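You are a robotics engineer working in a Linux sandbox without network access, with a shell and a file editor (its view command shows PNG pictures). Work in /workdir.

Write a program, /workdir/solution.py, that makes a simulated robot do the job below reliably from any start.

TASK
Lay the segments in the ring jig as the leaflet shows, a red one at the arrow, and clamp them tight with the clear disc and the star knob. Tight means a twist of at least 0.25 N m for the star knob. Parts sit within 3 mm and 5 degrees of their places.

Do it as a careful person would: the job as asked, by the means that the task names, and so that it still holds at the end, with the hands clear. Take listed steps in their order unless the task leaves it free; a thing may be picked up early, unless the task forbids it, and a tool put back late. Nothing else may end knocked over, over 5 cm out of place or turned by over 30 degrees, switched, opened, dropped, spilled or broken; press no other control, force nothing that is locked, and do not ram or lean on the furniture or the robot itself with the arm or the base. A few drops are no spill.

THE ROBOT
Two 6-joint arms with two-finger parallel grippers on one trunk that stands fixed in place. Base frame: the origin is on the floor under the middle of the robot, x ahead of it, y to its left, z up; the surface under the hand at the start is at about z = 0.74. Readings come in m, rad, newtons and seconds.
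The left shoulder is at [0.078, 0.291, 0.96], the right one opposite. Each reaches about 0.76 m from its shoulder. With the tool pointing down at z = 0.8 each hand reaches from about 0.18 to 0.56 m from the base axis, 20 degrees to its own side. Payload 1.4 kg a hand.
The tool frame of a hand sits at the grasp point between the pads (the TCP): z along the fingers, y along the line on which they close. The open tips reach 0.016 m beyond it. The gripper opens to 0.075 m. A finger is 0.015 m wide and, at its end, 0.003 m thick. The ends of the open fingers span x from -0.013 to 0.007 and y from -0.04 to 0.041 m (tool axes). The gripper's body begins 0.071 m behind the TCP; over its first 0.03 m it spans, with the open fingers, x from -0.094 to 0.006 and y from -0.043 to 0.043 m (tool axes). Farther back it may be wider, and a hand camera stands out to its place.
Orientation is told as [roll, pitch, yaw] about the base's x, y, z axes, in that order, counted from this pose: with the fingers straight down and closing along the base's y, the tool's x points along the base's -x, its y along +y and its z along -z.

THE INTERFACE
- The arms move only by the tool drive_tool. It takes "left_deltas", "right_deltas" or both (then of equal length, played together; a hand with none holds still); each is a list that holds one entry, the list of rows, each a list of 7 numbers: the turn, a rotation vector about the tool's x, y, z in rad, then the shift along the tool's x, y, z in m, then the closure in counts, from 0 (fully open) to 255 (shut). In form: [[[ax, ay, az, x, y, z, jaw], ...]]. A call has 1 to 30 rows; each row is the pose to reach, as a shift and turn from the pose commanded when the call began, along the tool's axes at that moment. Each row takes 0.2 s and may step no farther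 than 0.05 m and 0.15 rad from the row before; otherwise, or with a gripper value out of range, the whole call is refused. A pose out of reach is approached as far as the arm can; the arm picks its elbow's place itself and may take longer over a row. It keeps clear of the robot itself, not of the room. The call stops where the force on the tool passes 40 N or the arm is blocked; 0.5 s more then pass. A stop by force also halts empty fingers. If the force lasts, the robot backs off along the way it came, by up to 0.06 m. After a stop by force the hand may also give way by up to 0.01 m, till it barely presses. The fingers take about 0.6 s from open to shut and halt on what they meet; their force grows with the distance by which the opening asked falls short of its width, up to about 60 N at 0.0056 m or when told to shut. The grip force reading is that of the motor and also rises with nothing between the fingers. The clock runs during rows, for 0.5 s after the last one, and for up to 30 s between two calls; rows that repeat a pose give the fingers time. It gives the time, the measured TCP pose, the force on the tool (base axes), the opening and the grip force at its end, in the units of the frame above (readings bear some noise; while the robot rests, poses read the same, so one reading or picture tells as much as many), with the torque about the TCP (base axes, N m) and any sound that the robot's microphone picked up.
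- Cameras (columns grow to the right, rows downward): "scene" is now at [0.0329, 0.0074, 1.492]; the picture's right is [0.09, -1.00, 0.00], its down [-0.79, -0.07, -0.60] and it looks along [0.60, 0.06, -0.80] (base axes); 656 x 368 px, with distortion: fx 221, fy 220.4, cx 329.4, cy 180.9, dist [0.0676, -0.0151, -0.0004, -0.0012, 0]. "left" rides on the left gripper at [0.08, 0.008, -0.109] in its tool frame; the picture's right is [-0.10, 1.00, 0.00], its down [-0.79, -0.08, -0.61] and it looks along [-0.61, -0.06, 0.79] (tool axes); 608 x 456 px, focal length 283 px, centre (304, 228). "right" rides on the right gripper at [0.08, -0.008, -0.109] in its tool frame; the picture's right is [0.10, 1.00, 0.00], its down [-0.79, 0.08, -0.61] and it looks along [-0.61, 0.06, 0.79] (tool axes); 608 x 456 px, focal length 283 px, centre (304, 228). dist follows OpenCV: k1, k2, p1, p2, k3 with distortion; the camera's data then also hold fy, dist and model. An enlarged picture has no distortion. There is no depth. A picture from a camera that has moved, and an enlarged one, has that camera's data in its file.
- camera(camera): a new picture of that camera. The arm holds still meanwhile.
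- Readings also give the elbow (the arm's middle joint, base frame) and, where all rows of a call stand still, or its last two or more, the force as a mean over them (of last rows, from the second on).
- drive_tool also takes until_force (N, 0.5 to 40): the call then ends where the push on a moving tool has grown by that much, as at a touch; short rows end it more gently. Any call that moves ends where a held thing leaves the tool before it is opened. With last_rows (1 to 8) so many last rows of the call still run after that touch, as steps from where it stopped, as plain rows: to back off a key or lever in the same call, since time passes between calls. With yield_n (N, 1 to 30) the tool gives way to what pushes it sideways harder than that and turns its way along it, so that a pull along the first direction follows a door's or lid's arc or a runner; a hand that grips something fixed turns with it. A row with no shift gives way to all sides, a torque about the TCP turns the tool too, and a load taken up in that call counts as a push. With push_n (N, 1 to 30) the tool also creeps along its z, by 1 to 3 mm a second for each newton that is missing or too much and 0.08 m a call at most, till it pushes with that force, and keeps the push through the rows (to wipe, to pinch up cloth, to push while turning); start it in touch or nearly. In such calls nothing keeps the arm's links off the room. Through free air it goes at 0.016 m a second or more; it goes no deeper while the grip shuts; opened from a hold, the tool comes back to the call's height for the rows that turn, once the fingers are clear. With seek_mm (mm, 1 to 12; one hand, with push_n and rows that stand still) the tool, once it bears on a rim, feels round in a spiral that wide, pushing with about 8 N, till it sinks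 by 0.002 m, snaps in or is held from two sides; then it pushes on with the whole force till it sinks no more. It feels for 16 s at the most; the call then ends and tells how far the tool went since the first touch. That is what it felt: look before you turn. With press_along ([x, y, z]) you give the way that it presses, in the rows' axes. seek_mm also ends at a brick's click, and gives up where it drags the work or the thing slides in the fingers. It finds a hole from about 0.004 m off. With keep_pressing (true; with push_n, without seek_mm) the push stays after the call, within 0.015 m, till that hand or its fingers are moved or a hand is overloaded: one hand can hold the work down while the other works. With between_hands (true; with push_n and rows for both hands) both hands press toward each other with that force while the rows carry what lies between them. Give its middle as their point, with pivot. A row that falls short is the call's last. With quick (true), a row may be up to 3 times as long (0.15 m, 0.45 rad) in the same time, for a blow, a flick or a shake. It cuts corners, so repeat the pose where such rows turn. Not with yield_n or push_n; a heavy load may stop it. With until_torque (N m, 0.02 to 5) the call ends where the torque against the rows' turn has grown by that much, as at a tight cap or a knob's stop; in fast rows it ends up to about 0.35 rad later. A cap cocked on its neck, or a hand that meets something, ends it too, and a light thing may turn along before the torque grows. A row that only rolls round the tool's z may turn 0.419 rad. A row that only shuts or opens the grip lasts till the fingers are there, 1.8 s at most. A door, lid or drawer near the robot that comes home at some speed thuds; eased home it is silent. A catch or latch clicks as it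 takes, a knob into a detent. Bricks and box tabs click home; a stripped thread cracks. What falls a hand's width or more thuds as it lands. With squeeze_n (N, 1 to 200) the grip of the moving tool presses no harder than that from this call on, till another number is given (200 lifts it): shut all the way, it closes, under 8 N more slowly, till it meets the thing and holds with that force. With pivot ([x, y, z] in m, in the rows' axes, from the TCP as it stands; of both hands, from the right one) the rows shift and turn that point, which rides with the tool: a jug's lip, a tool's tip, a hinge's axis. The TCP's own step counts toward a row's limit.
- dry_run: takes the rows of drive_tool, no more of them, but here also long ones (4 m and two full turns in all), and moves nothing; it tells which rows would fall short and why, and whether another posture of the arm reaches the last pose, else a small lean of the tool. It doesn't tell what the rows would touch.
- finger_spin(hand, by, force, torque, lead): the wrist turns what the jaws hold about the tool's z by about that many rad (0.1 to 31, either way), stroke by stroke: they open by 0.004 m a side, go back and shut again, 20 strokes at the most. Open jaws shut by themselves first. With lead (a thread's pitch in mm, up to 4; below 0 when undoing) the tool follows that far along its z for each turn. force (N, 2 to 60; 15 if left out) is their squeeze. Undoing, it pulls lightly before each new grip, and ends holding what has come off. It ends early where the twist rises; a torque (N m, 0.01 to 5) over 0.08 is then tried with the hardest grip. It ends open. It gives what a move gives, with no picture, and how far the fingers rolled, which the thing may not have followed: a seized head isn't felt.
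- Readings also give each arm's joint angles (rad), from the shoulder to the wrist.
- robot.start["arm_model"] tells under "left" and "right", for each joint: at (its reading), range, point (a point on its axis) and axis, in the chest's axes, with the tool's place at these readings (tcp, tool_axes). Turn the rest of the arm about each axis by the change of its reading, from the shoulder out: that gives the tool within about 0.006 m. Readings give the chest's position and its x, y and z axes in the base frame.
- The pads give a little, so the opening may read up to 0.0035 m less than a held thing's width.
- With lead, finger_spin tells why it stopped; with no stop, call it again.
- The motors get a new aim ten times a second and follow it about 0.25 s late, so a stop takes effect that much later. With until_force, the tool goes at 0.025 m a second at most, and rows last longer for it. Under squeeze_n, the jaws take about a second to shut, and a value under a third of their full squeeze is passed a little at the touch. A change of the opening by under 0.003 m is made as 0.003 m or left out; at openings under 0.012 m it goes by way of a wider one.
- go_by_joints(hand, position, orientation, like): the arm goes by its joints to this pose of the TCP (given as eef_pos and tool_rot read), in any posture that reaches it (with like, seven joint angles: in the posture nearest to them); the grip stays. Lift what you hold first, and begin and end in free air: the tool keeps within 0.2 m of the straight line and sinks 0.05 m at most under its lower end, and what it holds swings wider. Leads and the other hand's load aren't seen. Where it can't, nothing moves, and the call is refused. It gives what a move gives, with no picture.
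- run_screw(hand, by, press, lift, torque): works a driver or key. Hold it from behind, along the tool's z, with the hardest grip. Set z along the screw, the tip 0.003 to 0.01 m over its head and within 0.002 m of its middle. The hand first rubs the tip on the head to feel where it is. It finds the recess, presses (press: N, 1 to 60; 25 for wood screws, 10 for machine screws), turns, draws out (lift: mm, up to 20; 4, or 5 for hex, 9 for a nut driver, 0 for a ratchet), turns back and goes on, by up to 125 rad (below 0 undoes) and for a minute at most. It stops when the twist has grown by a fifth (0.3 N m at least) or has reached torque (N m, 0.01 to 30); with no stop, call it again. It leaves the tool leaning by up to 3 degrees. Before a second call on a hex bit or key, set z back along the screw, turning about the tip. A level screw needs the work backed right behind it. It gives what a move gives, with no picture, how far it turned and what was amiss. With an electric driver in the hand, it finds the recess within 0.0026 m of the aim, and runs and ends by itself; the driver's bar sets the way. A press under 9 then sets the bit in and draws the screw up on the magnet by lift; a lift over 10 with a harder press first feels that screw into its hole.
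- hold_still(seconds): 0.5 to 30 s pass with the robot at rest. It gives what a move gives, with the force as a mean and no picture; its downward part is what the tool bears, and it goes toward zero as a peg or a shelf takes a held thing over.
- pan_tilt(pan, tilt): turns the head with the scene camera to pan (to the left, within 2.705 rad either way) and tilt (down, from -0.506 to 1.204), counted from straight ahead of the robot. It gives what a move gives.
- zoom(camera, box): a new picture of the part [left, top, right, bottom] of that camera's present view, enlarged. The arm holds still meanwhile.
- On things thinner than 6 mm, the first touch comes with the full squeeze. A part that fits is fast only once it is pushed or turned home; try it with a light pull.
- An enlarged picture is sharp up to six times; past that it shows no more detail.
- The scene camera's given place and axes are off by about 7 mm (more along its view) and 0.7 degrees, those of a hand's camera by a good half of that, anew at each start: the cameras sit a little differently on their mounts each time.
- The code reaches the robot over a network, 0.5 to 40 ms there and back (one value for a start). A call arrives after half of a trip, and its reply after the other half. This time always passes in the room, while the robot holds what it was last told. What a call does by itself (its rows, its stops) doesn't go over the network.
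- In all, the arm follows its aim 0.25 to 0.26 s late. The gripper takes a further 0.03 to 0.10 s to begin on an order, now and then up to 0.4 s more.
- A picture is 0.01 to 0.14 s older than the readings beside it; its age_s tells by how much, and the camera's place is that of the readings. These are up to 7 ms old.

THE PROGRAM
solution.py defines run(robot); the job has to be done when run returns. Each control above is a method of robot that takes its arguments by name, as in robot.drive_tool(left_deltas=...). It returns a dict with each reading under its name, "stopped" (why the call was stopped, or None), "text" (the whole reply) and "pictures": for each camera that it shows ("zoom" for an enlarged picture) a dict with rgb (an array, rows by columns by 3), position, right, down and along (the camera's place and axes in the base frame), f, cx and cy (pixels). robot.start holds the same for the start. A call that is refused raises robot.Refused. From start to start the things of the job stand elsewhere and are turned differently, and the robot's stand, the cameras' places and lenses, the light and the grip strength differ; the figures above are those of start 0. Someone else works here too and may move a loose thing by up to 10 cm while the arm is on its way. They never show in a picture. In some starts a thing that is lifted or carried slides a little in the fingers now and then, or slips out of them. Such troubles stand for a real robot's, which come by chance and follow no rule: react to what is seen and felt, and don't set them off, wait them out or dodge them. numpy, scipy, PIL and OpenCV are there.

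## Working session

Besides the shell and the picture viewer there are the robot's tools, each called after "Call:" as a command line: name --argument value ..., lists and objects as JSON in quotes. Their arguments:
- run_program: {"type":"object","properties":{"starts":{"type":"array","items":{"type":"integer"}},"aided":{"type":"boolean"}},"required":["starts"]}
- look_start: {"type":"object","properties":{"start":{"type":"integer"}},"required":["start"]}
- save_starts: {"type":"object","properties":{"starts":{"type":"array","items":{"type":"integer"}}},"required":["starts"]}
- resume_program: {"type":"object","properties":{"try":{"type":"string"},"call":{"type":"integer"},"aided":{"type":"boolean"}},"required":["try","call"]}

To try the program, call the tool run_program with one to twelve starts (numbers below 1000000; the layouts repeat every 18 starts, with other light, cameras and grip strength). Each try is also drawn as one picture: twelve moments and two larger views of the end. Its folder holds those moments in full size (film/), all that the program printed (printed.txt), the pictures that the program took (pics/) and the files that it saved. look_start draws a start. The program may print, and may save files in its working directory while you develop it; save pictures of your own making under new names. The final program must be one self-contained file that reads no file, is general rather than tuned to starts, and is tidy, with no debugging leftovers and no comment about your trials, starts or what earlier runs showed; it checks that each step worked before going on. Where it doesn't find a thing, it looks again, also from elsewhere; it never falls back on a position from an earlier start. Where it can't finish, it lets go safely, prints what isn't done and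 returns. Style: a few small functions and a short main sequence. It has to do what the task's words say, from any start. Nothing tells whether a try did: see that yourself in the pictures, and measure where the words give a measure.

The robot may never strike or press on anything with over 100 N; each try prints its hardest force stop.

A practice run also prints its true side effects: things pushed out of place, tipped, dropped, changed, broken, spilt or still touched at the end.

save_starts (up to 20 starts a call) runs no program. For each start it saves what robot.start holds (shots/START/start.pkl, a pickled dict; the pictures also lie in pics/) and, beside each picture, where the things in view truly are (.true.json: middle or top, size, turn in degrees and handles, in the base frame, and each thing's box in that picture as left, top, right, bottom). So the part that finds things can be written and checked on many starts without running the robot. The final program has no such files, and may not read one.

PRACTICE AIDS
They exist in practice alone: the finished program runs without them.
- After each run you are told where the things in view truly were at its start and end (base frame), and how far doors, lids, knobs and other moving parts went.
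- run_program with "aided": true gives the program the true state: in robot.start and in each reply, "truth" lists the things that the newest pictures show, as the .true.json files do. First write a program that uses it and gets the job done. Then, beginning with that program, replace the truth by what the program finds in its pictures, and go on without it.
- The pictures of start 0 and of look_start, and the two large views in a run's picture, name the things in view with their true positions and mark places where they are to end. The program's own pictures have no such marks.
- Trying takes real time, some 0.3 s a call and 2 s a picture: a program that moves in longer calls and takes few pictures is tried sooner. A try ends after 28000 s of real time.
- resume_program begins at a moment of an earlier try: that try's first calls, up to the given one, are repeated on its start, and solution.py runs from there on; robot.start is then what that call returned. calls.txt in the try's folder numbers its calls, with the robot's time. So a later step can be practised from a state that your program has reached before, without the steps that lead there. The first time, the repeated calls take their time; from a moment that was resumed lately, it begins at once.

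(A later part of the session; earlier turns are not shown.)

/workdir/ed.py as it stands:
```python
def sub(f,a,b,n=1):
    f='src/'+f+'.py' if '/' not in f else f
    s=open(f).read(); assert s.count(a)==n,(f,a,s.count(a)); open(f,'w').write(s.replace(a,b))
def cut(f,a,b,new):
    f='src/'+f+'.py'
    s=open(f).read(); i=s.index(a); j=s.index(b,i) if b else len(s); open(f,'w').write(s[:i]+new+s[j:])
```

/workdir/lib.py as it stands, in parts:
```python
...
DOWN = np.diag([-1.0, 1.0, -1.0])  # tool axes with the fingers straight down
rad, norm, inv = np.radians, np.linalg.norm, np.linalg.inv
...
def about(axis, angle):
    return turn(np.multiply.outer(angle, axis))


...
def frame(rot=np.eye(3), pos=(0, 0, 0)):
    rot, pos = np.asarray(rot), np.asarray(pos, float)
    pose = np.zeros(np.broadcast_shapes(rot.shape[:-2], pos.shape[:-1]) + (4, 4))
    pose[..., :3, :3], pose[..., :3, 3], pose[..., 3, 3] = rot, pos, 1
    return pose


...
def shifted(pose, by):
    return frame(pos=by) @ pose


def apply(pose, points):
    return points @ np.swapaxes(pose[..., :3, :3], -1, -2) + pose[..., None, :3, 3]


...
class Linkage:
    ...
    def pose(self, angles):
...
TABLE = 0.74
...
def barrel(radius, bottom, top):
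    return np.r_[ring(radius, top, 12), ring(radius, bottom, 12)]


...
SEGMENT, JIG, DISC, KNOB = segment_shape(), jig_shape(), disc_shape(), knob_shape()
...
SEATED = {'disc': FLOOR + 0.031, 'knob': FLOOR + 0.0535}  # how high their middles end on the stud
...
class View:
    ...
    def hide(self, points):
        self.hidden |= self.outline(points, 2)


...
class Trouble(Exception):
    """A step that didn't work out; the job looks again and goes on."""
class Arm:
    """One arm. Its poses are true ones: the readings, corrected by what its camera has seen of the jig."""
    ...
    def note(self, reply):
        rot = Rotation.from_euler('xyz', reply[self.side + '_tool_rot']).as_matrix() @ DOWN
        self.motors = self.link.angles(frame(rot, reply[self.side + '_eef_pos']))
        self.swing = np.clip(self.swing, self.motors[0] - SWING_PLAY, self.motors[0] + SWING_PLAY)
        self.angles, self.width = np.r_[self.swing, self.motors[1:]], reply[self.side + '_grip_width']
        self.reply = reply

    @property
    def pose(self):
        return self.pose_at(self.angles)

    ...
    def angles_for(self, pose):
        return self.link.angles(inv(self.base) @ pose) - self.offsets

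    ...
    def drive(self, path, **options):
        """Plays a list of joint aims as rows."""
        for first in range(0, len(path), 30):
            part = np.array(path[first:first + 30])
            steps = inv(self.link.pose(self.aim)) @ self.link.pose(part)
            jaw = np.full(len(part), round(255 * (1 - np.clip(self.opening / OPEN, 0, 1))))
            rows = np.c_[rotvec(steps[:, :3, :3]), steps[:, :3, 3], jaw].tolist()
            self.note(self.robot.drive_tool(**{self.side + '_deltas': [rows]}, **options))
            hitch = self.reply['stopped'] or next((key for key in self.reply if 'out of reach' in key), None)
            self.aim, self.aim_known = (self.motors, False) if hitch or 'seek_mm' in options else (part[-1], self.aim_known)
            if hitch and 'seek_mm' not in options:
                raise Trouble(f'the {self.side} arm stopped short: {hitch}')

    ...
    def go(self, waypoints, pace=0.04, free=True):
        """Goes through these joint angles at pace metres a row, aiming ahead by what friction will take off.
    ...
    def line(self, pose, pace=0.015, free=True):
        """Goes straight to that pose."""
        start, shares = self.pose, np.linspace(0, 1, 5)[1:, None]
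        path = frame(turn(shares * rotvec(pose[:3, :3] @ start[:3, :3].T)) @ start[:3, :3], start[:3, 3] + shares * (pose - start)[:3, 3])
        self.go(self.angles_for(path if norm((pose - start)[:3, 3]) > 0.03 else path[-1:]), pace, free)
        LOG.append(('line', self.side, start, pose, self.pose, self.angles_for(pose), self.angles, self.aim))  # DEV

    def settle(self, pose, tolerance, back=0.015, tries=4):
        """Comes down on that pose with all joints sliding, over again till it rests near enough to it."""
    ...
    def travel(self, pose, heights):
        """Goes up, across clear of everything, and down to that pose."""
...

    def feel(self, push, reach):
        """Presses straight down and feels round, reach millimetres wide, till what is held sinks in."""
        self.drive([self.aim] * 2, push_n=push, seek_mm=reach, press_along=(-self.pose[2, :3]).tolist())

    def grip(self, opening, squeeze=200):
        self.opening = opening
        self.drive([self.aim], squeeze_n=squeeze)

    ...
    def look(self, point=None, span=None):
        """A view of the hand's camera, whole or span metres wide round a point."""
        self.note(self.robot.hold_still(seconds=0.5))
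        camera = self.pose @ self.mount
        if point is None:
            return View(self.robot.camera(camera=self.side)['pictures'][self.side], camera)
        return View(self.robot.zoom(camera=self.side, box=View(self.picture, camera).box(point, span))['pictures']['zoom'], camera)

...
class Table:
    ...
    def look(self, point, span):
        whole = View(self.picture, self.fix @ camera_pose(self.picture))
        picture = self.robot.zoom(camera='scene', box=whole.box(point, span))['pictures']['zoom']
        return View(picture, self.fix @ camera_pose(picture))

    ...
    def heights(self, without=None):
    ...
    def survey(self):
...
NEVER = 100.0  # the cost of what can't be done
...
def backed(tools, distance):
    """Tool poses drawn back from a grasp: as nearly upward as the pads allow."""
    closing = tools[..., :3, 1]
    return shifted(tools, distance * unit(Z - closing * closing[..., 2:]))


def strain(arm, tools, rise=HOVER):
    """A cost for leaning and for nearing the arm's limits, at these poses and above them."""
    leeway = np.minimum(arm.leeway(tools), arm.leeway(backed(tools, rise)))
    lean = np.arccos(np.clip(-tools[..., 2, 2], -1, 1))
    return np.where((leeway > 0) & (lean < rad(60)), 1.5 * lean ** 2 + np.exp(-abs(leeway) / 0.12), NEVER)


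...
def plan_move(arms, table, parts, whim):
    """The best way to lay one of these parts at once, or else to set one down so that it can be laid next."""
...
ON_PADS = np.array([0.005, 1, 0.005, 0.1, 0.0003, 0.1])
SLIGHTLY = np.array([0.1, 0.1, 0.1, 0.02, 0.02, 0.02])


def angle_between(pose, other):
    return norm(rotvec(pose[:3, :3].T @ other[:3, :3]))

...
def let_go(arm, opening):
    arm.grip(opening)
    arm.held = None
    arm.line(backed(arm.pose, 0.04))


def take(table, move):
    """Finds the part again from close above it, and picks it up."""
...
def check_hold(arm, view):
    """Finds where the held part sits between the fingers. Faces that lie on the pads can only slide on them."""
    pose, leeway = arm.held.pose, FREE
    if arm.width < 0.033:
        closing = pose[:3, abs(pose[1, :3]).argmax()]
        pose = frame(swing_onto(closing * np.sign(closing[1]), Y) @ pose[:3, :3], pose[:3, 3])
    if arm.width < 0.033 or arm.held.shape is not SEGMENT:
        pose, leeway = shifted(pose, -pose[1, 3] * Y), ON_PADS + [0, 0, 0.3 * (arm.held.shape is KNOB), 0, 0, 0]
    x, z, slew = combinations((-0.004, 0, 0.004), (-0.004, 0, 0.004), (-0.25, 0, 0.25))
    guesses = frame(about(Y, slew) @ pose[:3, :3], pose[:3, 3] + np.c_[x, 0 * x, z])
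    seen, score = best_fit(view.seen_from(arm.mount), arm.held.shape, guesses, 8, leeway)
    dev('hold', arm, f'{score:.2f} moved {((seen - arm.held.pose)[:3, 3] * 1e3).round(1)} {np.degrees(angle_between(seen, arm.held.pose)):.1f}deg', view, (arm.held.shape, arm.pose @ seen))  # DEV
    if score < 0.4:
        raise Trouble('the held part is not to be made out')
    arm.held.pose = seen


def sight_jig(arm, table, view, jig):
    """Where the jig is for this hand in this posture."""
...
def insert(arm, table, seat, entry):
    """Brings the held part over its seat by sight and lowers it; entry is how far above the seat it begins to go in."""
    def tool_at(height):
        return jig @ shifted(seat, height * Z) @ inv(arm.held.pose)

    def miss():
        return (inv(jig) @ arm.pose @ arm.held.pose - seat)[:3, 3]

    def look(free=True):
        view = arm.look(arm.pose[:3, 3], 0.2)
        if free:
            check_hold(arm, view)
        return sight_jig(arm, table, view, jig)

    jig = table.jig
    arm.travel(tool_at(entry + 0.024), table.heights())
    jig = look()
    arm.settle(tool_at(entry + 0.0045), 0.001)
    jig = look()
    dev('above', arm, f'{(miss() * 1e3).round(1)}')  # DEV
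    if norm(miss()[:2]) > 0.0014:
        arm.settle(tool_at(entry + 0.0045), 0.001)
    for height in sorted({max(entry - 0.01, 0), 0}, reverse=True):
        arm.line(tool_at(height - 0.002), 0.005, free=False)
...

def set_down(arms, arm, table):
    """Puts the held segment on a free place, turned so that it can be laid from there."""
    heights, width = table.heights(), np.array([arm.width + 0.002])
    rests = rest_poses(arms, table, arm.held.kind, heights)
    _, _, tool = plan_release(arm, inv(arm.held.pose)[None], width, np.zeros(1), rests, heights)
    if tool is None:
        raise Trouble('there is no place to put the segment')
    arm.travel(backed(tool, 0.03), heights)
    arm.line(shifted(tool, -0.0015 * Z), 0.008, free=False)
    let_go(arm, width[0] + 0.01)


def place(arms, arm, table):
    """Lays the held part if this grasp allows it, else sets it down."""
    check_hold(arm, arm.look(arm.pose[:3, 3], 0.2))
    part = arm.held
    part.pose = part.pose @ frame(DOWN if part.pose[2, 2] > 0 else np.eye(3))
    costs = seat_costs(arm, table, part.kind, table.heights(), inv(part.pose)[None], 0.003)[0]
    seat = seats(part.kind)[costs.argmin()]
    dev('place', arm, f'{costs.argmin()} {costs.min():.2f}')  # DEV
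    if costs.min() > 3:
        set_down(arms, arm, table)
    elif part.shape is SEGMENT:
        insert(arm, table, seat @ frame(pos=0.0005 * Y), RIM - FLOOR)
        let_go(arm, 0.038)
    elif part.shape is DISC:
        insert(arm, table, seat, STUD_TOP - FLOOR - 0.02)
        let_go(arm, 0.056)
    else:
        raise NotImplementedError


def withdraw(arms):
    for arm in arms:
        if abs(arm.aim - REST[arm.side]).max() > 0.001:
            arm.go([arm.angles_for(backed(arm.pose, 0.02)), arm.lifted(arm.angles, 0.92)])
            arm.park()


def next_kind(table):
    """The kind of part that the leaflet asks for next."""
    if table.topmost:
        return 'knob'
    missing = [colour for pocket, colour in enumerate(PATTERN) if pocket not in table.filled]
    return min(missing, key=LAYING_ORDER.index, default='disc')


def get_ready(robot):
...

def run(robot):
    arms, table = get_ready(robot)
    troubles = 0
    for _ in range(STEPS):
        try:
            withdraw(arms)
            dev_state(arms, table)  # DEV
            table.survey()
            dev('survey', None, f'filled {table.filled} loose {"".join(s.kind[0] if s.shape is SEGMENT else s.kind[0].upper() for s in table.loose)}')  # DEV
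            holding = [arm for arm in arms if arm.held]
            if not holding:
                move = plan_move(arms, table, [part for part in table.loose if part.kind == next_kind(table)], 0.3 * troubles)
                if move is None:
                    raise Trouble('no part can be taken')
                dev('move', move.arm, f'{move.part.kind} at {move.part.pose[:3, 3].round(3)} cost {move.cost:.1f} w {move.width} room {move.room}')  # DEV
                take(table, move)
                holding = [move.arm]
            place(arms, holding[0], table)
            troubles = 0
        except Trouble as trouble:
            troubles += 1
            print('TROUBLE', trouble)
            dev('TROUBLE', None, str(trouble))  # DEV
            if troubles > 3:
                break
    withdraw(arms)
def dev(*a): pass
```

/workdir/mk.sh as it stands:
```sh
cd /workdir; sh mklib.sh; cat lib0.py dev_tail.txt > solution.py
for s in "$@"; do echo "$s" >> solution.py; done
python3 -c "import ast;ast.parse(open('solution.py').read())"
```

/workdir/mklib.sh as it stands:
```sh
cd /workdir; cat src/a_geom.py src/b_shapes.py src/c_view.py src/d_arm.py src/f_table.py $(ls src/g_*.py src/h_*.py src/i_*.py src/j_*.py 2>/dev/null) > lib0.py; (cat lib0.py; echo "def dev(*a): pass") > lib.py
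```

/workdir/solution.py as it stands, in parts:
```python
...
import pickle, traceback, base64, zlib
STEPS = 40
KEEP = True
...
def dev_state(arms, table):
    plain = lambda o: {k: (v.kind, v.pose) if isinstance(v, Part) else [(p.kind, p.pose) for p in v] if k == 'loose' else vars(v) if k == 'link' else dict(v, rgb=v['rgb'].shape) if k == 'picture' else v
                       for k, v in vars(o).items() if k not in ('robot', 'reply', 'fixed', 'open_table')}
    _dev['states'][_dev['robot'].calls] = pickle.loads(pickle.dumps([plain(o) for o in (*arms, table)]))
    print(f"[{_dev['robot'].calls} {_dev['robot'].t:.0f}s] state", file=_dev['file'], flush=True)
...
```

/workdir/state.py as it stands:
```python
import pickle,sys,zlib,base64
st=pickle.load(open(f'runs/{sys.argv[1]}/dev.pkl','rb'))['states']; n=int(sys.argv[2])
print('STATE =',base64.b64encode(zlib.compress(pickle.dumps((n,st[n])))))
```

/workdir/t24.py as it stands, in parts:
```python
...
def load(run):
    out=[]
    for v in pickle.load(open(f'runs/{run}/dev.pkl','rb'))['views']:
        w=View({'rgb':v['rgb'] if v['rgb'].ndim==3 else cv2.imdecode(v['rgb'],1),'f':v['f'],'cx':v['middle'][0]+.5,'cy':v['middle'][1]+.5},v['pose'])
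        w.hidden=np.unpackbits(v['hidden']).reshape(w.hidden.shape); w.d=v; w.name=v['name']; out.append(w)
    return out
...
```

```bash
cd /workdir; ls shots | tr '\n' ' '; python3 - <<'E'
import json,glob
for s in range(18):
    f=glob.glob(f'shots/{s}/pics/*scene.true.json')
    if not f: print(s,'none'); continue
    t=json.load(open(f[0]))
    t=t if isinstance(t,list) else t.get('things',t)
    if s==0: print([x['name'] for x in t]); print(t[0])
    def p(n):
        r=[x for x in t if n in x['name']]
        return [round(v,3) for v in (r[0].get('middle') or r[0].get('top') or r[0].get('position'))] if r else None
    print(s,'jig',p('jig'),'disc',p('disc'),'knob',p('knob'))
E
```

```text
0 1 10 11 12 13 14 15 16 17 2 3 4 5 6 7 8 9 ['ring jig', 'red wood segment', 'pale wood segment', 'dark wood segment', 'pale wood segment', 'red wood segment', 'pale wood segment', 'dark wood segment', 'pale wood segment', 'red wood segment', 'pale wood segment', 'dark wood segment', 'pale wood segment', 'press disc', 'star knob', 'segment board']
{'name': 'ring jig', 'centre': [0.48, -0.14, 0.775], 'size': [0.2, 0.2, 0.071], 'yaw': -90.0, 'tilt': 0, 'foot_top_z': [0.74, 0.811], 'box': [349, 186, 405, 234]}Traceback (most recent call last):
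  File "<stdin>", line 11, in <module>
  File "<stdin>", line 10, in p
TypeError: 'NoneType' object is not iterable
```

```bash
cd /workdir; python3 - <<'E'
import json,glob
for s in range(18):
    f=glob.glob(f'shots/{s}/pics/*scene.true.json')
    t=json.load(open(f[0]))
    t=t if isinstance(t,list) else t.get('things',t)
    def p(n):
        r=[x for x in t if n in x['name']]
        return [round(v,3) for v in r[0]['centre']] if r else None
    seg=[x for x in t if 'wood segment' in x['name']]
    print(s,'jig',p('jig'),'disc',p('disc'),'knob',p('knob'),'segx %.2f..%.2f y %.2f..%.2f'%(min(x['centre'][0] for x in seg),max(x['centre'][0] for x in seg),min(x['centre'][1] for x in seg),max(x['centre'][1] for x in seg)),[int(x['tilt']) for x in seg])
E
```

```text
0 jig [0.48, -0.14, 0.775] disc [0.505, -0.493, 0.769] knob [0.471, -0.346, 0.769] segx 0.33..0.57 y -0.00..0.24 [0, 0, 0, 0, 90, 0, 0, 0, 0, 0, 0, 0]
1 jig [0.48, -0.24, 0.775] disc [0.456, -0.584, 0.769] knob [0.487, -0.432, 0.769] segx 0.36..0.62 y -0.08..0.17 [0, 90, 90, 0, 0, 0, 90, 0, 0, 0, 0, 38]
2 jig [0.48, -0.14, 0.775] disc [0.532, -0.472, 0.769] knob [0.45, -0.325, 0.769] segx 0.33..0.56 y -0.01..0.33 [0, 41, 0, 0, 0, 0, 180, 0, 0, 0, 180, 0]
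3 jig [0.48, -0.19, 0.775] disc [0.477, -0.547, 0.769] knob [0.424, -0.393, 0.769] segx 0.42..0.58 y -0.03..0.24 [0, 90, 0, 0, 0, 0, 90, 0, 0, 0, 0, 90]
4 jig [0.48, -0.24, 0.775] disc [0.501, -0.567, 0.769] knob [0.405, -0.454, 0.769] segx 0.37..0.58 y -0.09..0.20 [0, 0, 0, 90, 0, 0, 0, 0, 0, 0, 0, 90]
5 jig [0.48, -0.14, 0.775] disc [0.484, -0.497, 0.769] knob [0.476, -0.337, 0.769] segx 0.35..0.58 y -0.02..0.31 [0, 0, 0, 0, 0, 0, 0, 0, 0, 0, 0, 180]
6 jig [0.464, -0.203, 0.775] disc [0.52, -0.504, 0.769] knob [0.408, -0.351, 0.769] segx 0.35..0.63 y -0.05..0.23 [0, 0, 90, 0, 90, 0, 0, 0, 0, 0, 0, 90]
7 jig [0.48, -0.09, 0.775] disc [0.432, -0.445, 0.769] knob [0.401, -0.292, 0.769] segx 0.42..0.57 y 0.06..0.27 [0, 0, 0, 0, 0, 0, 0, 0, 0, 0, 0, 0]
8 jig [0.48, -0.14, 0.775] disc [0.486, -0.503, 0.769] knob [0.45, -0.332, 0.769] segx 0.36..0.63 y 0.02..0.30 [0, 180, 0, 0, 0, 0, 0, 0, 180, 0, 90, 0]
9 jig [0.48, -0.09, 0.775] disc [0.486, -0.398, 0.769] knob [0.392, -0.241, 0.769] segx 0.35..0.57 y 0.07..0.32 [0, 0, 0, 0, 0, 0, 0, 0, 0, 0, 0, 90]
10 jig [0.48, -0.09, 0.775] disc [0.447, -0.42, 0.769] knob [0.447, -0.263, 0.769] segx 0.35..0.61 y 0.04..0.29 [0, 0, 0, 0, 0, 0, 0, 0, 90, 0, 90, 0]
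11 jig [0.48, -0.04, 0.775] disc [0.498, -0.336, 0.769] knob [0.421, -0.189, 0.769] segx 0.36..0.58 y 0.10..0.39 [0, 0, 0, 0, 0, 0, 90, 0, 0, 0, 0, 0]
12 jig [0.512, -0.231, 0.775] disc [0.48, -0.556, 0.769] knob [0.455, -0.42, 0.769] segx 0.35..0.63 y -0.06..0.21 [0, 90, 90, 0, 180, 0, 0, 0, 0, 0, 0, 0]
13 jig [0.48, -0.19, 0.775] disc [0.535, -0.521, 0.769] knob [0.462, -0.384, 0.769] segx 0.37..0.59 y -0.05..0.17 [0, 0, 0, 0, 0, 0, 0, 0, 0, 0, 0, 0]
14 jig [0.48, -0.24, 0.775] disc [0.495, -0.544, 0.769] knob [0.415, -0.387, 0.769] segx 0.36..0.62 y -0.10..0.16 [0, 0, 0, 90, 90, 131, 0, 0, 0, 0, 0, 90]
15 jig [0.48, -0.14, 0.775] disc [0.436, -0.472, 0.769] knob [0.487, -0.3, 0.769] segx 0.33..0.58 y 0.01..0.23 [0, 90, 0, 0, 90, 0, 0, 0, 0, 0, 0, 0]
16 jig [0.48, -0.14, 0.775] disc [0.533, -0.485, 0.769] knob [0.442, -0.331, 0.769] segx 0.36..0.59 y 0.02..0.27 [0, 0, 0, 0, 0, 0, 0, 0, 0, 0, 0, 0]
17 jig [0.48, -0.14, 0.775] disc [0.455, -0.5, 0.769] knob [0.474, -0.342, 0.769] segx 0.38..0.61 y 0.01..0.27 [0, 0, 90, 0, 0, 0, 0, 0, 0, 0, 90, 0]
```

```bash
cd /workdir; cp -r src src_023; python3 - <<'E'
from ed import *
cut('d_arm','    def feel(self','    def grip(self','')
sub('d_arm',"""            self.aim, self.aim_known = (self.motors, False) if hitch or 'seek_mm' in options else (part[-1], self.aim_known)
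            if hitch and 'seek_mm' not in options:
""","""            self.aim, self.aim_known = (self.motors, False) if hitch else (part[-1], self.aim_known)
            if hitch:
""")
sub('i_act',"    arm.held.pose = seen\n","    arm.held.pose = shifted(seen, BEVEL * X) if arm.held.shape is SEGMENT else seen\n")
sub('i_act',"SLIGHTLY = np.array([0.1, 0.1, 0.1, 0.02, 0.02, 0.02])\n","SLIGHTLY = np.array([0.1, 0.1, 0.1, 0.02, 0.02, 0.02])\nBEVEL = 0.00075  # a held segment lies this much nearer to the camera's side than its edges tell\nLEAD_IN = 0.0075  # the knob rests this far above its seat before its thread takes\nTIGHT = 0.45  # the twist at which the knob is left, N m\n")
cut('i_act',"    jig = table.jig\n    arm.travel(tool_at","def set_down",'''    def lower(height):
        nonlocal jig
        arm.line(tool_at(height - 0.002), 0.005, free=False)
        dev('down', arm, f'{(miss() * 1e3).round(1)}')  # DEV
        jig = look(free=False)
        dev('seen', arm, f'{(miss() * 1e3).round(1)}')  # DEV
        return miss()[2] < height + 0.004

    jig = table.jig
    arm.travel(tool_at(entry + 0.024), table.heights())
    for _ in range(4):
        jig = look()
        arm.settle(tool_at(entry + 0.0045), 0.001)
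        jig = look()
        dev('above', arm, f'{(miss() * 1e3).round(1)}')  # DEV
        if norm(miss()[:2]) > 0.0012:
            arm.settle(tool_at(entry + 0.0045), 0.001)
        if (entry < 0.015 or lower(entry - 0.01)) and lower(0):
            return
        arm.line(tool_at(entry + 0.02))
    raise Trouble('the part does not go into its seat')


''')
cut('i_act',"    else:\n        raise NotImplementedError",None,'''    else:
        insert(arm, table, shifted(seat, LEAD_IN * Z), 0.005)
        let_go(arm, 0.056)


def longest_stroke(arms, table):
    """The arm that can turn the knob farthest in one go, and its tool poses on the way, in the jig's frame."""
    turns = frame(about(Z, -rad(np.arange(0, 720, 10))) @ DOWN, (SEATED['knob'] + 0.013) * Z)
    strokes = [(arm, [turns[i] for i in run]) for arm in arms
               for able, run in itertools.groupby(range(len(turns)), lambda i: strain(arm, table.jig @ turns[i], 0.03) < NEVER) if able]
    return max(strokes, key=lambda stroke: len(stroke[1]))


def screw_down(arms, table):
    """Turns the knob stroke by stroke till its twist, less the joints' friction, shows it tight."""
    arm, stroke = longest_stroke(arms, table)
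    arm.opening, twists = 0.058, []
    arm.travel(backed(table.jig @ stroke[0], 0.03), table.heights())
    view = arm.look(arm.pose[:3, 3], 0.2)
    view.hide(apply(table.jig, barrel(0.024, 0.04, 0.09)))
    tools = sight_jig(arm, table, view, table.jig) @ np.array(stroke)
    arm.settle(tools[0], 0.001)
    while len(twists) < 36 * 10:
        arm.grip(0)
        if not 0.035 < arm.width < 0.046:
            let_go(arm, 0.058)
            raise Trouble('the fingers did not close on the knob')
        for angles in arm.angles_for(shifted(tools[1:], -0.0015 * Z)):
            arm.go([angles], free=False)
            twists.append(arm.reply[arm.side + '_wrist_torque'][2])
            if twists[-1] > TIGHT + min(np.median(twists), 0.2):
                dev('tight', arm, f'{len(twists)} {twists[-8:]} {np.median(twists)}')  # DEV
                return let_go(arm, 0.058)
        dev('stroke', arm, f'{arm.width} {twists[-len(tools) + 1:]}')  # DEV
        arm.grip(0.058)
        arm.go(arm.angles_for(tools[::-1]))
    let_go(arm, 0.058)
    raise Trouble('the knob does not come tight')
''')
cut('j_main',"def run(robot):",None,'''def move_part(arms, table, whim):
    """Takes the part that is due, unless a hand holds one already, and brings it to its place or nearer to it."""
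    holding = [arm for arm in arms if arm.held]
    if not holding:
        move = plan_move(arms, table, [part for part in table.loose if part.kind == next_kind(table)], whim)
        if move is None:
            raise Trouble('no part can be taken')
        dev('move', move.arm, f'{move.part.kind} at {move.part.pose[:3, 3].round(3)} cost {move.cost:.1f} w {move.width} room {move.room}')  # DEV
        take(table, move)
        holding = [move.arm]
    place(arms, holding[0], table)


def run(robot):
    arms, table = get_ready(robot)
    troubles, tight = 0, False
    for _ in range(STEPS):
        try:
            withdraw(arms)
            dev_state(arms, table)  # DEV
            table.survey()
            dev('survey', None, f'filled {table.filled} loose {"".join(s.kind[0] if s.shape is SEGMENT else s.kind[0].upper() for s in table.loose)}')  # DEV
            if not table.topmost or table.topmost.kind != 'knob':
                move_part(arms, table, 0.3 * troubles)
            elif not tight:
                screw_down(arms, table)
                tight = True
            else:
                print('DONE', table.topmost.pose[2, 3] - TABLE)
                break
            troubles = 0
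        except Trouble as trouble:
            troubles += 1
            print('TROUBLE', trouble)
            dev('TROUBLE', None, str(trouble))  # DEV
            if troubles > 4:
                break
    withdraw(arms)
''')
sub('d_arm',"""        self.reply = reply
""","""        self.reply, self.held = reply, self.held if self.width > 0.012 else None
""")
sub('dev_tail.txt'.join(['./','']),"STEPS = 40","STEPS = 60")
E
sh mk.sh; python3 state.py 020_start7 716 >> solution.py; cat > t38.py <<'E'
from lib import *
import pickle
start=pickle.load(open('shots/0/start.pkl','rb'))
class R: start=start
arms=[Arm(R,x) for x in('left','right')]
class T: pass
for x,y in((.48,-.04),(.48,-.09),(.48,-.14),(.48,-.19),(.48,-.24),(.464,-.203),(.512,-.231),(.53,-.04),(.53,-.14)):
    T.jig=frame(about(Z,-np.pi/2),[x,y,TABLE]); a,s=longest_stroke(arms,T); print(x,y,a.side,len(s)*10-10)
E
python3 t38.py
```

```text
0.48 -0.04 right 50
0.48 -0.09 right 100
0.48 -0.14 right 230
0.48 -0.19 right 230
0.48 -0.24 right 230
0.464 -0.203 right 230
0.512 -0.231 right 230Traceback (most recent call last):
  File "/workdir/t38.py", line 8, in <module>
    T.jig=frame(about(Z,-np.pi/2),[x,y,TABLE]); a,s=longest_stroke(arms,T); print(x,y,a.side,len(s)*10-10)
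                                                    ~~~~~~~~~~~~~~^^^^^^^^
  File "/workdir/lib.py", line 1151, in longest_stroke
    return max(strokes, key=lambda stroke: len(stroke[1]))
ValueError: max() iterable argument is empty
```

```bash
cd /workdir; python3 - <<'E'
from ed import *
cut('i_act',"    turns = frame(about(Z, -rad(np.arange(0, 720, 10)))","def screw_down",'''    strokes = []
    for arm, lean in itertools.product(arms, rad([0, -10, 10, -20, 20])):
        tools = frame(about(Z, -rad(np.arange(0, 720, 10))) @ about(Y, lean) @ DOWN, SEATED['knob'] * Z) @ frame(pos=-0.013 * Z)
        able = np.r_[False, strain(arm, table.jig @ tools, 0.02) < NEVER, False]
        strokes += [(min(end - first, 18) - 10 * abs(lean), arm, tools[first:end]) for first, end in np.nonzero(np.diff(able))[0].reshape(-1, 2)]
    if not strokes:
        raise Trouble('the knob is out of reach')
    return max(strokes, key=lambda stroke: stroke[0])[1:]


''')
sub('i_act',"@ np.array(stroke)","@ stroke")
E
sh mk.sh; python3 state.py 020_start7 716 >> solution.py; sed -i 's/len(s)\*10-10)/len(s)*10-10,np.degrees(np.arccos(-s[0][2,2])).round(),a.leeway(T.jig@s).round(2))/' t38.py; python3 t38.py
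```

```text
0.48 -0.04 right 220 10.0 [0.13 0.25 0.28 0.32 0.35 0.37 0.4  0.4  0.4  0.4  0.4  0.4  0.4  0.4
 0.4  0.4  0.39 0.36 0.34 0.3  0.27 0.24 0.07]
0.48 -0.09 right 230 0.0 [0.11 0.29 0.4  0.37 0.34 0.31 0.27 0.24 0.21 0.19 0.16 0.14 0.14 0.17
 0.2  0.22 0.25 0.28 0.32 0.35 0.38 0.41 0.23 0.05]
0.48 -0.14 right 230 0.0 [0.01 0.19 0.37 0.46 0.43 0.41 0.38 0.36 0.34 0.32 0.3  0.3  0.29 0.3
 0.31 0.32 0.34 0.36 0.39 0.41 0.44 0.46 0.34 0.16]
0.48 -0.19 right 230 0.0 [0.08 0.26 0.44 0.5  0.48 0.45 0.43 0.41 0.39 0.38 0.37 0.36 0.36 0.37
 0.38 0.39 0.41 0.43 0.45 0.47 0.5  0.45 0.27 0.09]
0.48 -0.24 right 230 0.0 [0.15 0.32 0.5  0.52 0.5  0.48 0.46 0.44 0.43 0.41 0.41 0.4  0.4  0.41
 0.42 0.43 0.45 0.47 0.49 0.51 0.53 0.39 0.21 0.03]
0.464 -0.203 right 230 0.0 [0.06 0.24 0.42 0.55 0.53 0.51 0.49 0.48 0.46 0.45 0.44 0.44 0.44 0.44
 0.45 0.46 0.47 0.49 0.51 0.53 0.55 0.47 0.3  0.12]
0.512 -0.231 right 230 0.0 [0.15 0.33 0.44 0.41 0.38 0.36 0.33 0.3  0.28 0.27 0.25 0.25 0.25 0.26
 0.28 0.3  0.32 0.35 0.38 0.4  0.43 0.37 0.2  0.02]
0.53 -0.04 right 110 20.0 [0.21 0.29 0.35 0.39 0.42 0.43 0.42 0.4  0.36 0.3  0.22 0.11]
0.53 -0.14 right 220 10.0 [0.08 0.23 0.26 0.29 0.32 0.35 0.37 0.37 0.37 0.37 0.37 0.37 0.37 0.37
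 0.37 0.37 0.37 0.36 0.33 0.3  0.27 0.24 0.12]
```

Call:
resume_program --try "020_start7" --call 716

```text
start 7: the program ran to its end; ended at 1595 s after 311 calls; force stops 0; side effects: none; picture: runs/024_start7/film.png
truly, at the start (base frame, m): ring jig middle [0.48, -0.09, 0.775], turned -90.0 degrees; red wood segment middle [0.49, 0.138, 0.768], turned -96.0 degrees; pale wood segment middle [0.424, 0.266, 0.768], turned -86.0 degrees; dark wood segment middle [0.556, 0.202, 0.768], turned -90.0 degrees; pale wood segment middle [0.424, 0.074, 0.768], turned -83.0 degrees; red wood segment middle [0.424, 0.202, 0.768], turned -93.0 degrees; pale wood segment middle [0.556, 0.138, 0.768], turned -96.0 degrees; dark wood segment middle [0.49, 0.266, 0.768], turned -86.0 degrees; pale wood segment middle [0.49, 0.074, 0.768], turned -90.0 degrees; red wood segment middle [0.57, 0.06, 0.768], turned 83.0 degrees; pale wood segment middle [0.49, 0.202, 0.768], turned -93.0 degrees; dark wood segment middle [0.424, 0.138, 0.768], turned -96.0 degrees; pale wood segment middle [0.556, 0.266, 0.768], turned -86.0 degrees; press disc middle [0.432, -0.445, 0.769], turned -122.0 degrees; star knob middle [0.401, -0.292, 0.769], turned -117.0 degrees; segment board middle [0.49, 0.17, 0.749], turned -90.0 degrees
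truly, at the end (base frame, m): ring jig middle [0.48, -0.09, 0.775], turned -90.0 degrees; red wood segment middle [0.511, -0.035, 0.766], turned -30.0 degrees; pale wood segment middle [0.426, -0.059, 0.766], turned 60.0 degrees; dark wood segment middle [0.543, -0.09, 0.766], turned -90.0 degrees; pale wood segment middle [0.48, -0.153, 0.766], turned -179.0 degrees; red wood segment middle [0.417, -0.09, 0.766], turned 90.0 degrees; pale wood segment middle [0.535, -0.059, 0.766], turned -60.0 degrees; dark wood segment middle [0.448, -0.035, 0.766], turned 30.0 degrees; pale wood segment middle [0.479, -0.027, 0.766], turned 0.0 degrees; red wood segment middle [0.511, -0.145, 0.766], turned -150.0 degrees; pale wood segment middle [0.425, -0.122, 0.766], turned 120.0 degrees; dark wood segment middle [0.448, -0.145, 0.766], turned 150.0 degrees; pale wood segment middle [0.535, -0.122, 0.766], turned -120.0 degrees; press disc middle [0.48, -0.09, 0.787], turned 89.0 degrees; star knob middle [0.48, -0.09, 0.809], turned -115.0 degrees; segment board middle [0.49, 0.17, 0.749], turned -90.0 degrees
DONE 0.07053880163982029
```

```bash
cd /workdir; cut -c1-260 runs/024_start7/dev.txt; ls runs/024_start7 | head -30
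```

```text
[716 0s] state
[718 0s] topmost  [('disc', 0.6, array([ 0.1,  0.2, 48.3])), ('knob', 0.25, array([ 0. ,  0.2, 88.4]))] d001_topmost.jpg
[718 0s] survey  filled [0, 1, 2, 3, 4, 5, 6, 7, 8, 9, 10, 11] loose K 
[718 0s] move r knob at [ 0.401 -0.286  0.77 ] cost 0.2 w 0.04 room 0.009 
[722 1184s] take r 0.74 off [-1.3 -0.8  0.2] 0.3deg d002_take.jpg
[726 1193s] grip r width 0.0408 miss [-2.4  0.1 -0.7] 
[729 1195s] hold r 0.71 moved [-0.1  0.4 -1.1] 0.2deg d003_hold.jpg
[729 1195s] place r 23 0.24 
[733 1199s] hold r 0.69 moved [ 0.  -0.  -0.1] 0.4deg d004_hold.jpg
[733 1199s] jig r 0.62 off [-0.5 -0.2  1.2] 0.7deg d005_jig.jpg
[739 1215s] hold r 0.68 moved [ 0.5 -0.1 -0.5] 0.4deg d006_hold.jpg
[739 1215s] jig r 0.63 off [-0.5 -0.1 -0.1] 0.2deg d007_jig.jpg
[739 1215s] above r [1.  0.4 9. ] 
[740 1216s] down r [-0.6 -0.4 -0.4] 
[742 1217s] jig r 0.60 off [ 0.7 -0.2  0.1] 0.4deg d008_jig.jpg
[742 1217s] seen r [-0.4 -0.5 -0.5] 
[747 1227s] state
[749 1227s] topmost  [('disc', 0.48, array([ 0. ,  0.3, 49.2])), ('knob', 0.68, array([-0., -0., 78.]))] d009_topmost.jpg
[749 1227s] survey  filled [0, 1, 2, 3, 4, 5, 6, 7, 8, 9, 10, 11] loose  
[753 1235s] jig r 0.63 off [-0.7  0.2  1.1] 0.2deg d010_jig.jpg
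[780 1270s] stroke r 0.0408 [0.06, 0.07, 0.03, 0.04, 0.07, 0.06, 0.08, 0.04, 0.06, 0.05, 0.02, 0.08, 0.07, 0.08, 0.04, 0.11, 0.09, 0.07, 0.06, 0.1, 0.06, 0.04] 
[806 1303s] stroke r 0.0405 [0.03, 0.06, 0.1, 0.04, 0.07, 0.04, 0.05, 0.03, 0.08, 0.1, 0.08, 0.07, 0.07, 0.06, 0.06, 0.07, 0.08, 0.05, 0.09, 0.08, 0.01, 0.06] 
[832 1336s] stroke r 0.0401 [0.02, 0.06, 0.06, 0.06, 0.06, 0.07, 0.1, 0.05, 0.08, 0.02, 0.04, 0.06, 0.09, 0.06, 0.06, 0.05, 0.08, 0.05, 0.12, 0.05, 0.08, 0.11] 
[858 1370s] stroke r 0.0408 [0.09, 0.01, 0.07, 0.03, 0.04, 0.05, 0.08, 0.06, 0.09, 0.02, 0.06, 0.07, 0.09, 0.07, 0.05, 0.05, 0.06, 0.04, 0.07, 0.07, 0.02, 0.07] 
[884 1404s] stroke r 0.0408 [0.02, 0.09, 0.07, 0.07, 0.06, 0.08, 0.06, 0.08, 0.08, 0.03, 0.06, 0.07, 0.08, 0.06, 0.07, 0.07, 0.03, 0.1, 0.11, 0.06, 0.09, 0.02] 
[910 1436s] stroke r 0.0398 [0.08, 0.05, 0.02, 0.07, 0.01, 0.04, 0.06, 0.07, 0.04, 0.06, 0.05, 0.08, 0.09, 0.02, 0.06, 0.07, 0.09, 0.08, 0.04, 0.04, 0.05, 0.05] 
[936 1470s] stroke r 0.0405 [0.06, 0.01, 0.1, 0.07, 0.06, 0.07, 0.06, 0.04, 0.04, 0.08, 0.04, 0.08, 0.08, 0.02, 0.05, 0.07, 0.1, 0.01, 0.03, 0.05, 0.06, 0.02] 
[962 1503s] stroke r 0.0408 [0.0, 0.06, 0.05, 0.03, 0.07, 0.08, 0.04, 0.08, 0.04, 0.03, 0.09, 0.07, 0.02, 0.08, 0.06, 0.04, 0.09, 0.08, 0.05, 0.1, 0.05, 0.03] 
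[988 1537s] stroke r 0.0401 [0.09, 0.08, 0.1, 0.07, 0.04, 0.05, 0.01, 0.09, 0.04, 0.03, 0.05, 0.08, 0.07, 0.06, 0.1, 0.09, 0.08, 0.06, 0.04, 0.12, 0.07, 0.07] 
[1014 1570s] stroke r 0.0405 [0.04, 0.01, 0.02, 0.07, 0.0, 0.05, 0.06, 0.07, 0.07, 0.06, 0.09, 0.03, 0.06, 0.07, 0.07, 0.06, 0.12, 0.07, 0.12, 0.16, 0.26, 0.3] 
[1020 1585s] tight r 222 [0.12, 0.07, 0.12, 0.16, 0.26, 0.3, 0.47, 0.55] 0.06 
[1025 1594s] state
[1027 1594s] topmost  [('disc', 0.46, array([ 0.1,  0.3, 48.6])), ('knob', 0.67, array([-0. , -0. , 70.5]))] d011_topmost.jpg
[1027 1594s] survey  filled [0, 1, 2, 3, 4, 5, 6, 7, 8, 9, 10, 11] loose  
calls.txt
d001_topmost.jpg
d002_take.jpg
d003_hold.jpg
d004_hold.jpg
d005_jig.jpg
d006_hold.jpg
d007_jig.jpg
d008_jig.jpg
d009_topmost.jpg
d010_jig.jpg
d011_topmost.jpg
dev.pkl
dev.txt
film
film.png
pics
printed.txt
solution.py
```

View /workdir/runs/024_start7/film.png

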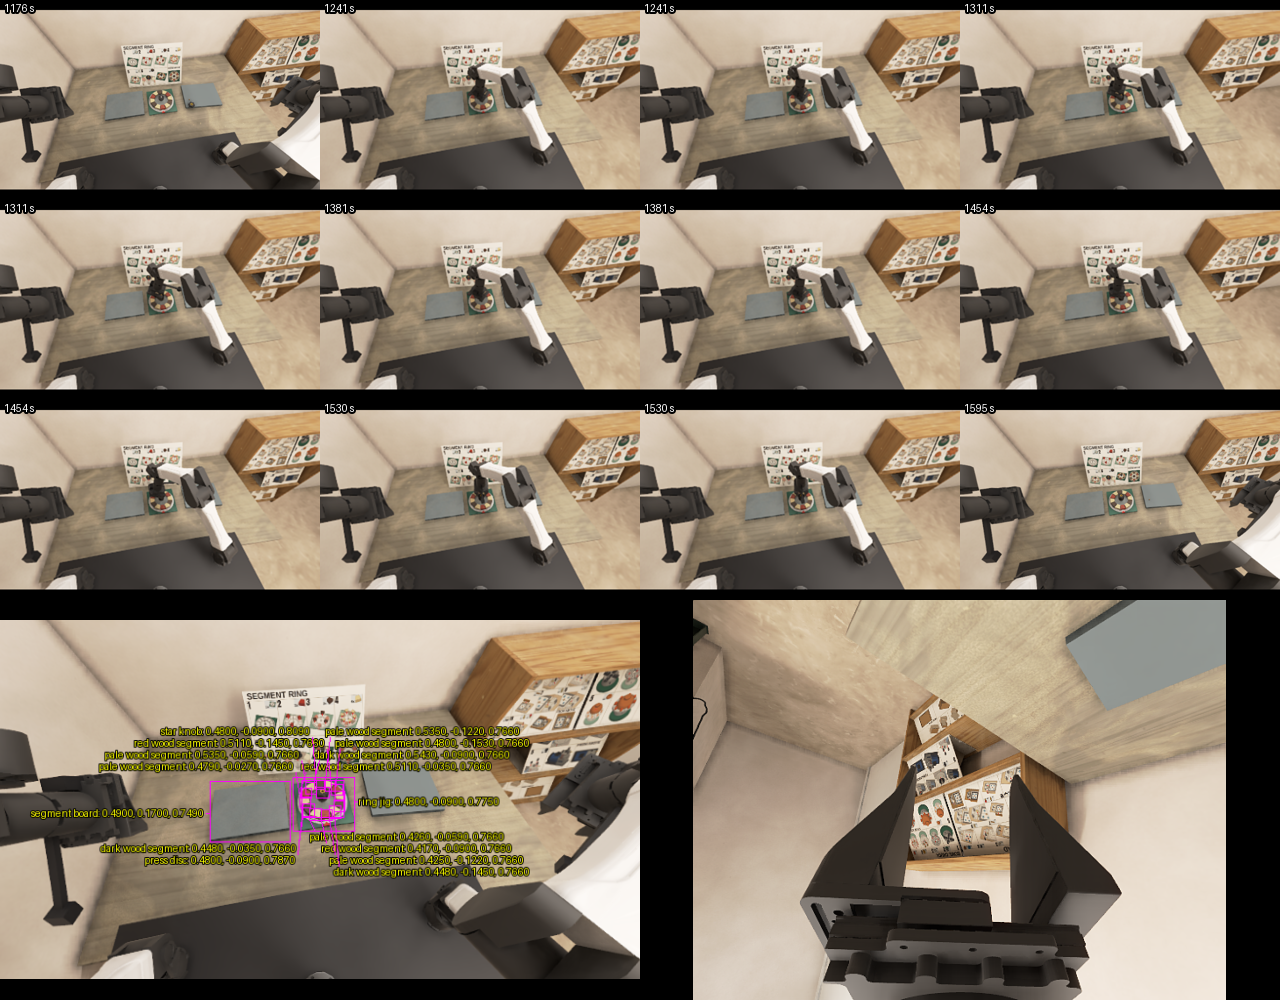

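```bash
cd /workdir; sh mk.sh
```

```text
(no output)
```

Call:
run_program --starts '[19,21,24,29]' --aided true

```text
start 19: the program ran to its end; ended at 1466 s after 1043 calls; force stops 0; side effects: none; picture: runs/025_start19/film.png
truly, at the start (base frame, m): ring jig middle [0.48, -0.24, 0.775], turned -90.0 degrees; red wood segment middle [0.49, -0.012, 0.768], turned -96.0 degrees; pale wood segment middle [0.363, 0.1, 0.755], turned 106.0 degrees; dark wood segment middle [0.617, 0.038, 0.754], turned 83.0 degrees; pale wood segment middle [0.366, -0.054, 0.75], turned -8.0 degrees; red wood segment middle [0.424, 0.052, 0.768], turned -93.0 degrees; pale wood segment middle [0.583, -0.019, 0.768], turned 18.0 degrees; dark wood segment middle [0.471, 0.173, 0.754], turned -158.0 degrees; pale wood segment middle [0.511, -0.074, 0.768], turned -1.0 degrees; red wood segment middle [0.582, -0.079, 0.768], turned -170.0 degrees; pale wood segment middle [0.49, 0.052, 0.768], turned -93.0 degrees; dark wood segment middle [0.424, -0.012, 0.768], turned -96.0 degrees; pale wood segment middle [0.576, 0.16, 0.763], turned 45.0 degrees; press disc middle [0.456, -0.584, 0.769], turned -132.0 degrees; star knob middle [0.487, -0.432, 0.769], turned -180.0 degrees; segment board middle [0.49, 0.02, 0.749], turned -90.0 degrees
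truly, at the end (base frame, m): ring jig middle [0.48, -0.24, 0.775], turned -90.0 degrees; red wood segment middle [0.417, -0.24, 0.766], turned 90.0 degrees; pale wood segment middle [0.535, -0.272, 0.766], turned 60.0 degrees; dark wood segment middle [0.448, -0.186, 0.766], turned -150.0 degrees; pale wood segment middle [0.425, -0.209, 0.766], turned 60.0 degrees; red wood segment middle [0.512, -0.295, 0.766], turned -150.0 degrees; pale wood segment middle [0.534, -0.209, 0.766], turned -60.0 degrees; dark wood segment middle [0.543, -0.24, 0.766], turned -90.0 degrees; pale wood segment middle [0.48, -0.177, 0.766], turned 0.0 degrees; red wood segment middle [0.512, -0.186, 0.766], turned -30.0 degrees; pale wood segment middle [0.48, -0.304, 0.766], turned -180.0 degrees; dark wood segment middle [0.449, -0.295, 0.766], turned 150.0 degrees; pale wood segment middle [0.425, -0.272, 0.766], turned 120.0 degrees; press disc middle [0.48, -0.24, 0.787], turned 99.0 degrees; star knob middle [0.48, -0.24, 0.809], turned -21.0 degrees
TROUBLE the part does not go into its seat
DONE 0.06977400904333353

start 21: the program ran to its end; ended at 815 s after 609 calls; force stops 0; side effects: sr maple11 is still touched; picture: runs/025_start21/film.png
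truly, at the start (base frame, m): ring jig middle [0.48, -0.19, 0.775], turned -90.0 degrees; red wood segment middle [0.474, 0.027, 0.768], turned -9.0 degrees; pale wood segment middle [0.424, 0.235, 0.754], turned 164.0 degrees; dark wood segment middle [0.58, 0.144, 0.768], turned -161.0 degrees; pale wood segment middle [0.424, -0.026, 0.768], turned -83.0 degrees; red wood segment middle [0.424, 0.102, 0.768], turned -93.0 degrees; pale wood segment middle [0.543, 0.061, 0.768], turned 175.0 degrees; dark wood segment middle [0.479, 0.221, 0.754], turned -170.0 degrees; pale wood segment middle [0.49, -0.026, 0.768], turned -90.0 degrees; red wood segment middle [0.556, -0.026, 0.768], turned -83.0 degrees; pale wood segment middle [0.49, 0.102, 0.768], turned -93.0 degrees; dark wood segment middle [0.424, 0.038, 0.768], turned -96.0 degrees; pale wood segment middle [0.58, 0.238, 0.755], turned -16.0 degrees; press disc middle [0.477, -0.547, 0.769], turned -165.0 degrees; star knob middle [0.424, -0.393, 0.769], turned -56.0 degrees; segment board middle [0.49, 0.07, 0.749], turned -90.0 degrees
truly, at the end (base frame, m): ring jig middle [0.48, -0.19, 0.775], turned -90.0 degrees; red wood segment middle [0.417, -0.19, 0.766], turned 90.0 degrees; pale wood segment middle [0.535, -0.159, 0.766], turned 120.0 degrees; dark wood segment middle [0.449, -0.135, 0.766], turned 30.0 degrees; pale wood segment middle [0.425, -0.222, 0.766], turned 121.0 degrees; red wood segment middle [0.512, -0.245, 0.766], turned -150.0 degrees; pale wood segment middle [0.48, -0.127, 0.766], turned 0.0 degrees; dark wood segment middle [0.543, -0.191, 0.766], turned -90.0 degrees; pale wood segment middle [0.48, -0.254, 0.766], turned 180.0 degrees; red wood segment middle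 [0.511, -0.136, 0.766], turned -29.0 degrees; pale wood segment middle [0.425, -0.159, 0.766], turned 60.0 degrees; dark wood segment middle [0.448, -0.245, 0.766], turned 150.0 degrees; pale wood segment middle [0.283, 0.298, 1.075], turned 1.0 degrees; press disc middle [0.477, -0.547, 0.769], turned -165.0 degrees; star knob middle [0.424, -0.393, 0.769], turned -56.0 degrees
TROUBLE the part lies otherwise than it seemed
TROUBLE there is no place to put the segment
TROUBLE there is no place to put the segment
TROUBLE there is no place to put the segment
TROUBLE there is no place to put the segment
TROUBLE there is no place to put the segment

start 24: the program ran to its end; ended at 951 s after 695 calls; force stops 0; side effects: sr maple11 is still touched; picture: runs/025_start24/film.png
truly, at the start (base frame, m): ring jig middle [0.464, -0.203, 0.775], turned 88.0 degrees; red wood segment middle [0.497, 0.035, 0.768], turned -99.0 degrees; pale wood segment middle [0.414, 0.182, 0.768], turned 27.0 degrees; dark wood segment middle [0.629, 0.107, 0.754], turned 88.0 degrees; pale wood segment middle [0.348, -0.048, 0.75], turned -8.0 degrees; red wood segment middle [0.376, 0.148, 0.755], turned 63.0 degrees; pale wood segment middle [0.591, 0.03, 0.768], turned -173.0 degrees; dark wood segment middle [0.503, 0.163, 0.768], turned -89.0 degrees; pale wood segment middle [0.494, -0.029, 0.768], turned -93.0 degrees; red wood segment middle [0.56, -0.032, 0.768], turned -86.0 degrees; pale wood segment middle [0.5, 0.099, 0.768], turned -96.0 degrees; dark wood segment middle [0.418, 0.044, 0.768], turned -18.0 degrees; pale wood segment middle [0.563, 0.233, 0.754], turned 162.0 degrees; press disc middle [0.52, -0.504, 0.769], turned -166.0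 degrees; star knob middle [0.408, -0.351, 0.769], turned -5.0 degrees; segment board middle [0.498, 0.067, 0.749], turned -93.0 degrees
truly, at the end (base frame, m): ring jig middle [0.464, -0.203, 0.775], turned 88.0 degrees; red wood segment middle [0.43, -0.257, 0.766], turned 148.0 degrees; pale wood segment middle [0.466, -0.14, 0.766], turned -2.0 degrees; dark wood segment middle [0.494, -0.259, 0.766], turned 28.0 degrees; pale wood segment middle [0.41, -0.17, 0.766], turned 59.0 degrees; red wood segment middle [0.527, -0.205, 0.766], turned 88.0 degrees; pale wood segment middle [0.518, -0.237, 0.766], turned -122.0 degrees; dark wood segment middle [0.497, -0.149, 0.766], turned -31.0 degrees; pale wood segment middle [0.462, -0.267, 0.766], turned 178.0 degrees; red wood segment middle [0.434, -0.148, 0.766], turned 28.0 degrees; pale wood segment middle [0.408, -0.233, 0.766], turned 118.0 degrees; dark wood segment middle [0.401, -0.202, 0.766], turned 89.0 degrees; pale wood segment middle [0.282, 0.302, 1.076], turned 156.0 degrees; press disc middle [0.52, -0.504, 0.769], turned -166.0 degrees; star knob middle [0.408, -0.351, 0.769], turned -5.0 degrees
TROUBLE there is no place to put the segment
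TROUBLE there is no place to put the segment
TROUBLE there is no place to put the segment
TROUBLE there is no place to put the segment
TROUBLE there is no place to put the segment

start 29: the program ran to its end; ended at 1697 s after 1364 calls; force stops 0; side effects: none; picture: runs/025_start29/film.png
truly, at the start (base frame, m): ring jig middle [0.48, -0.04, 0.775], turned -90.0 degrees; red wood segment middle [0.498, 0.195, 0.768], turned -98.0 degrees; pale wood segment middle [0.423, 0.341, 0.768], turned -165.0 degrees; dark wood segment middle [0.566, 0.256, 0.768], turned -92.0 degrees; pale wood segment middle [0.363, 0.103, 0.75], turned 7.0 degrees; red wood segment middle [0.434, 0.262, 0.768], turned -95.0 degrees; pale wood segment middle [0.583, 0.196, 0.768], turned -86.0 degrees; dark wood segment middle [0.505, 0.386, 0.755], turned 5.0 degrees; pale wood segment middle [0.495, 0.131, 0.768], turned -92.0 degrees; red wood segment middle [0.547, 0.103, 0.768], turned -14.0 degrees; pale wood segment middle [0.514, 0.251, 0.768], turned 167.0 degrees; dark wood segment middle [0.432, 0.198, 0.768], turned -98.0 degrees; pale wood segment middle [0.569, 0.32, 0.768], turned -88.0 degrees; press disc middle [0.498, -0.336, 0.769], turned -85.0 degrees; star knob middle [0.421, -0.189, 0.769], turned -112.0 degrees; segment board middle [0.499, 0.227, 0.749], turned -92.0 degrees
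truly, at the end (base frame, m): ring jig middle [0.48, -0.04, 0.775], turned -90.0 degrees; red wood segment middle [0.512, 0.015, 0.766], turned -30.0 degrees; pale wood segment middle [0.425, -0.072, 0.766], turned 120.0 degrees; dark wood segment middle [0.448, -0.094, 0.766], turned 150.0 degrees; pale wood segment middle [0.425, -0.009, 0.766], turned 61.0 degrees; red wood segment middle [0.417, -0.039, 0.766], turned 90.0 degrees; pale wood segment middle [0.535, -0.009, 0.766], turned -60.0 degrees; dark wood segment middle [0.543, -0.04, 0.766], turned -90.0 degrees; pale wood segment middle [0.48, 0.023, 0.766], turned 0.0 degrees; red wood segment middle [0.511, -0.095, 0.766], turned -150.0 degrees; pale wood segment middle [0.48, -0.103, 0.766], turned -180.0 degrees; dark wood segment middle [0.448, 0.015, 0.766], turned 30.0 degrees; pale wood segment middle [0.203, -0.049, 0.755], turned -13.0 degrees; press disc middle [0.498, -0.336, 0.769], turned -85.0 degrees; star knob middle [0.421, -0.189, 0.769], turned -112.0 degrees; segment board middle [0.499, 0.227, 0.749], turned -92.0 degrees
TROUBLE there is no place to put the segment
TROUBLE the left arm stopped short: stopped in row 8 (left hand): the held thing left the tool; the commanded pose is now the measured one
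TROUBLE the left arm stopped short: stopped in row 4 (left hand): the held thing left the tool; the commanded pose is now the measured one
TROUBLE the left arm stopped short: stopped in row 6 (left hand): the held thing left the tool; the commanded pose is now the measured one
TROUBLE no part can be taken
TROUBLE no part can be taken
TROUBLE no part can be taken
```

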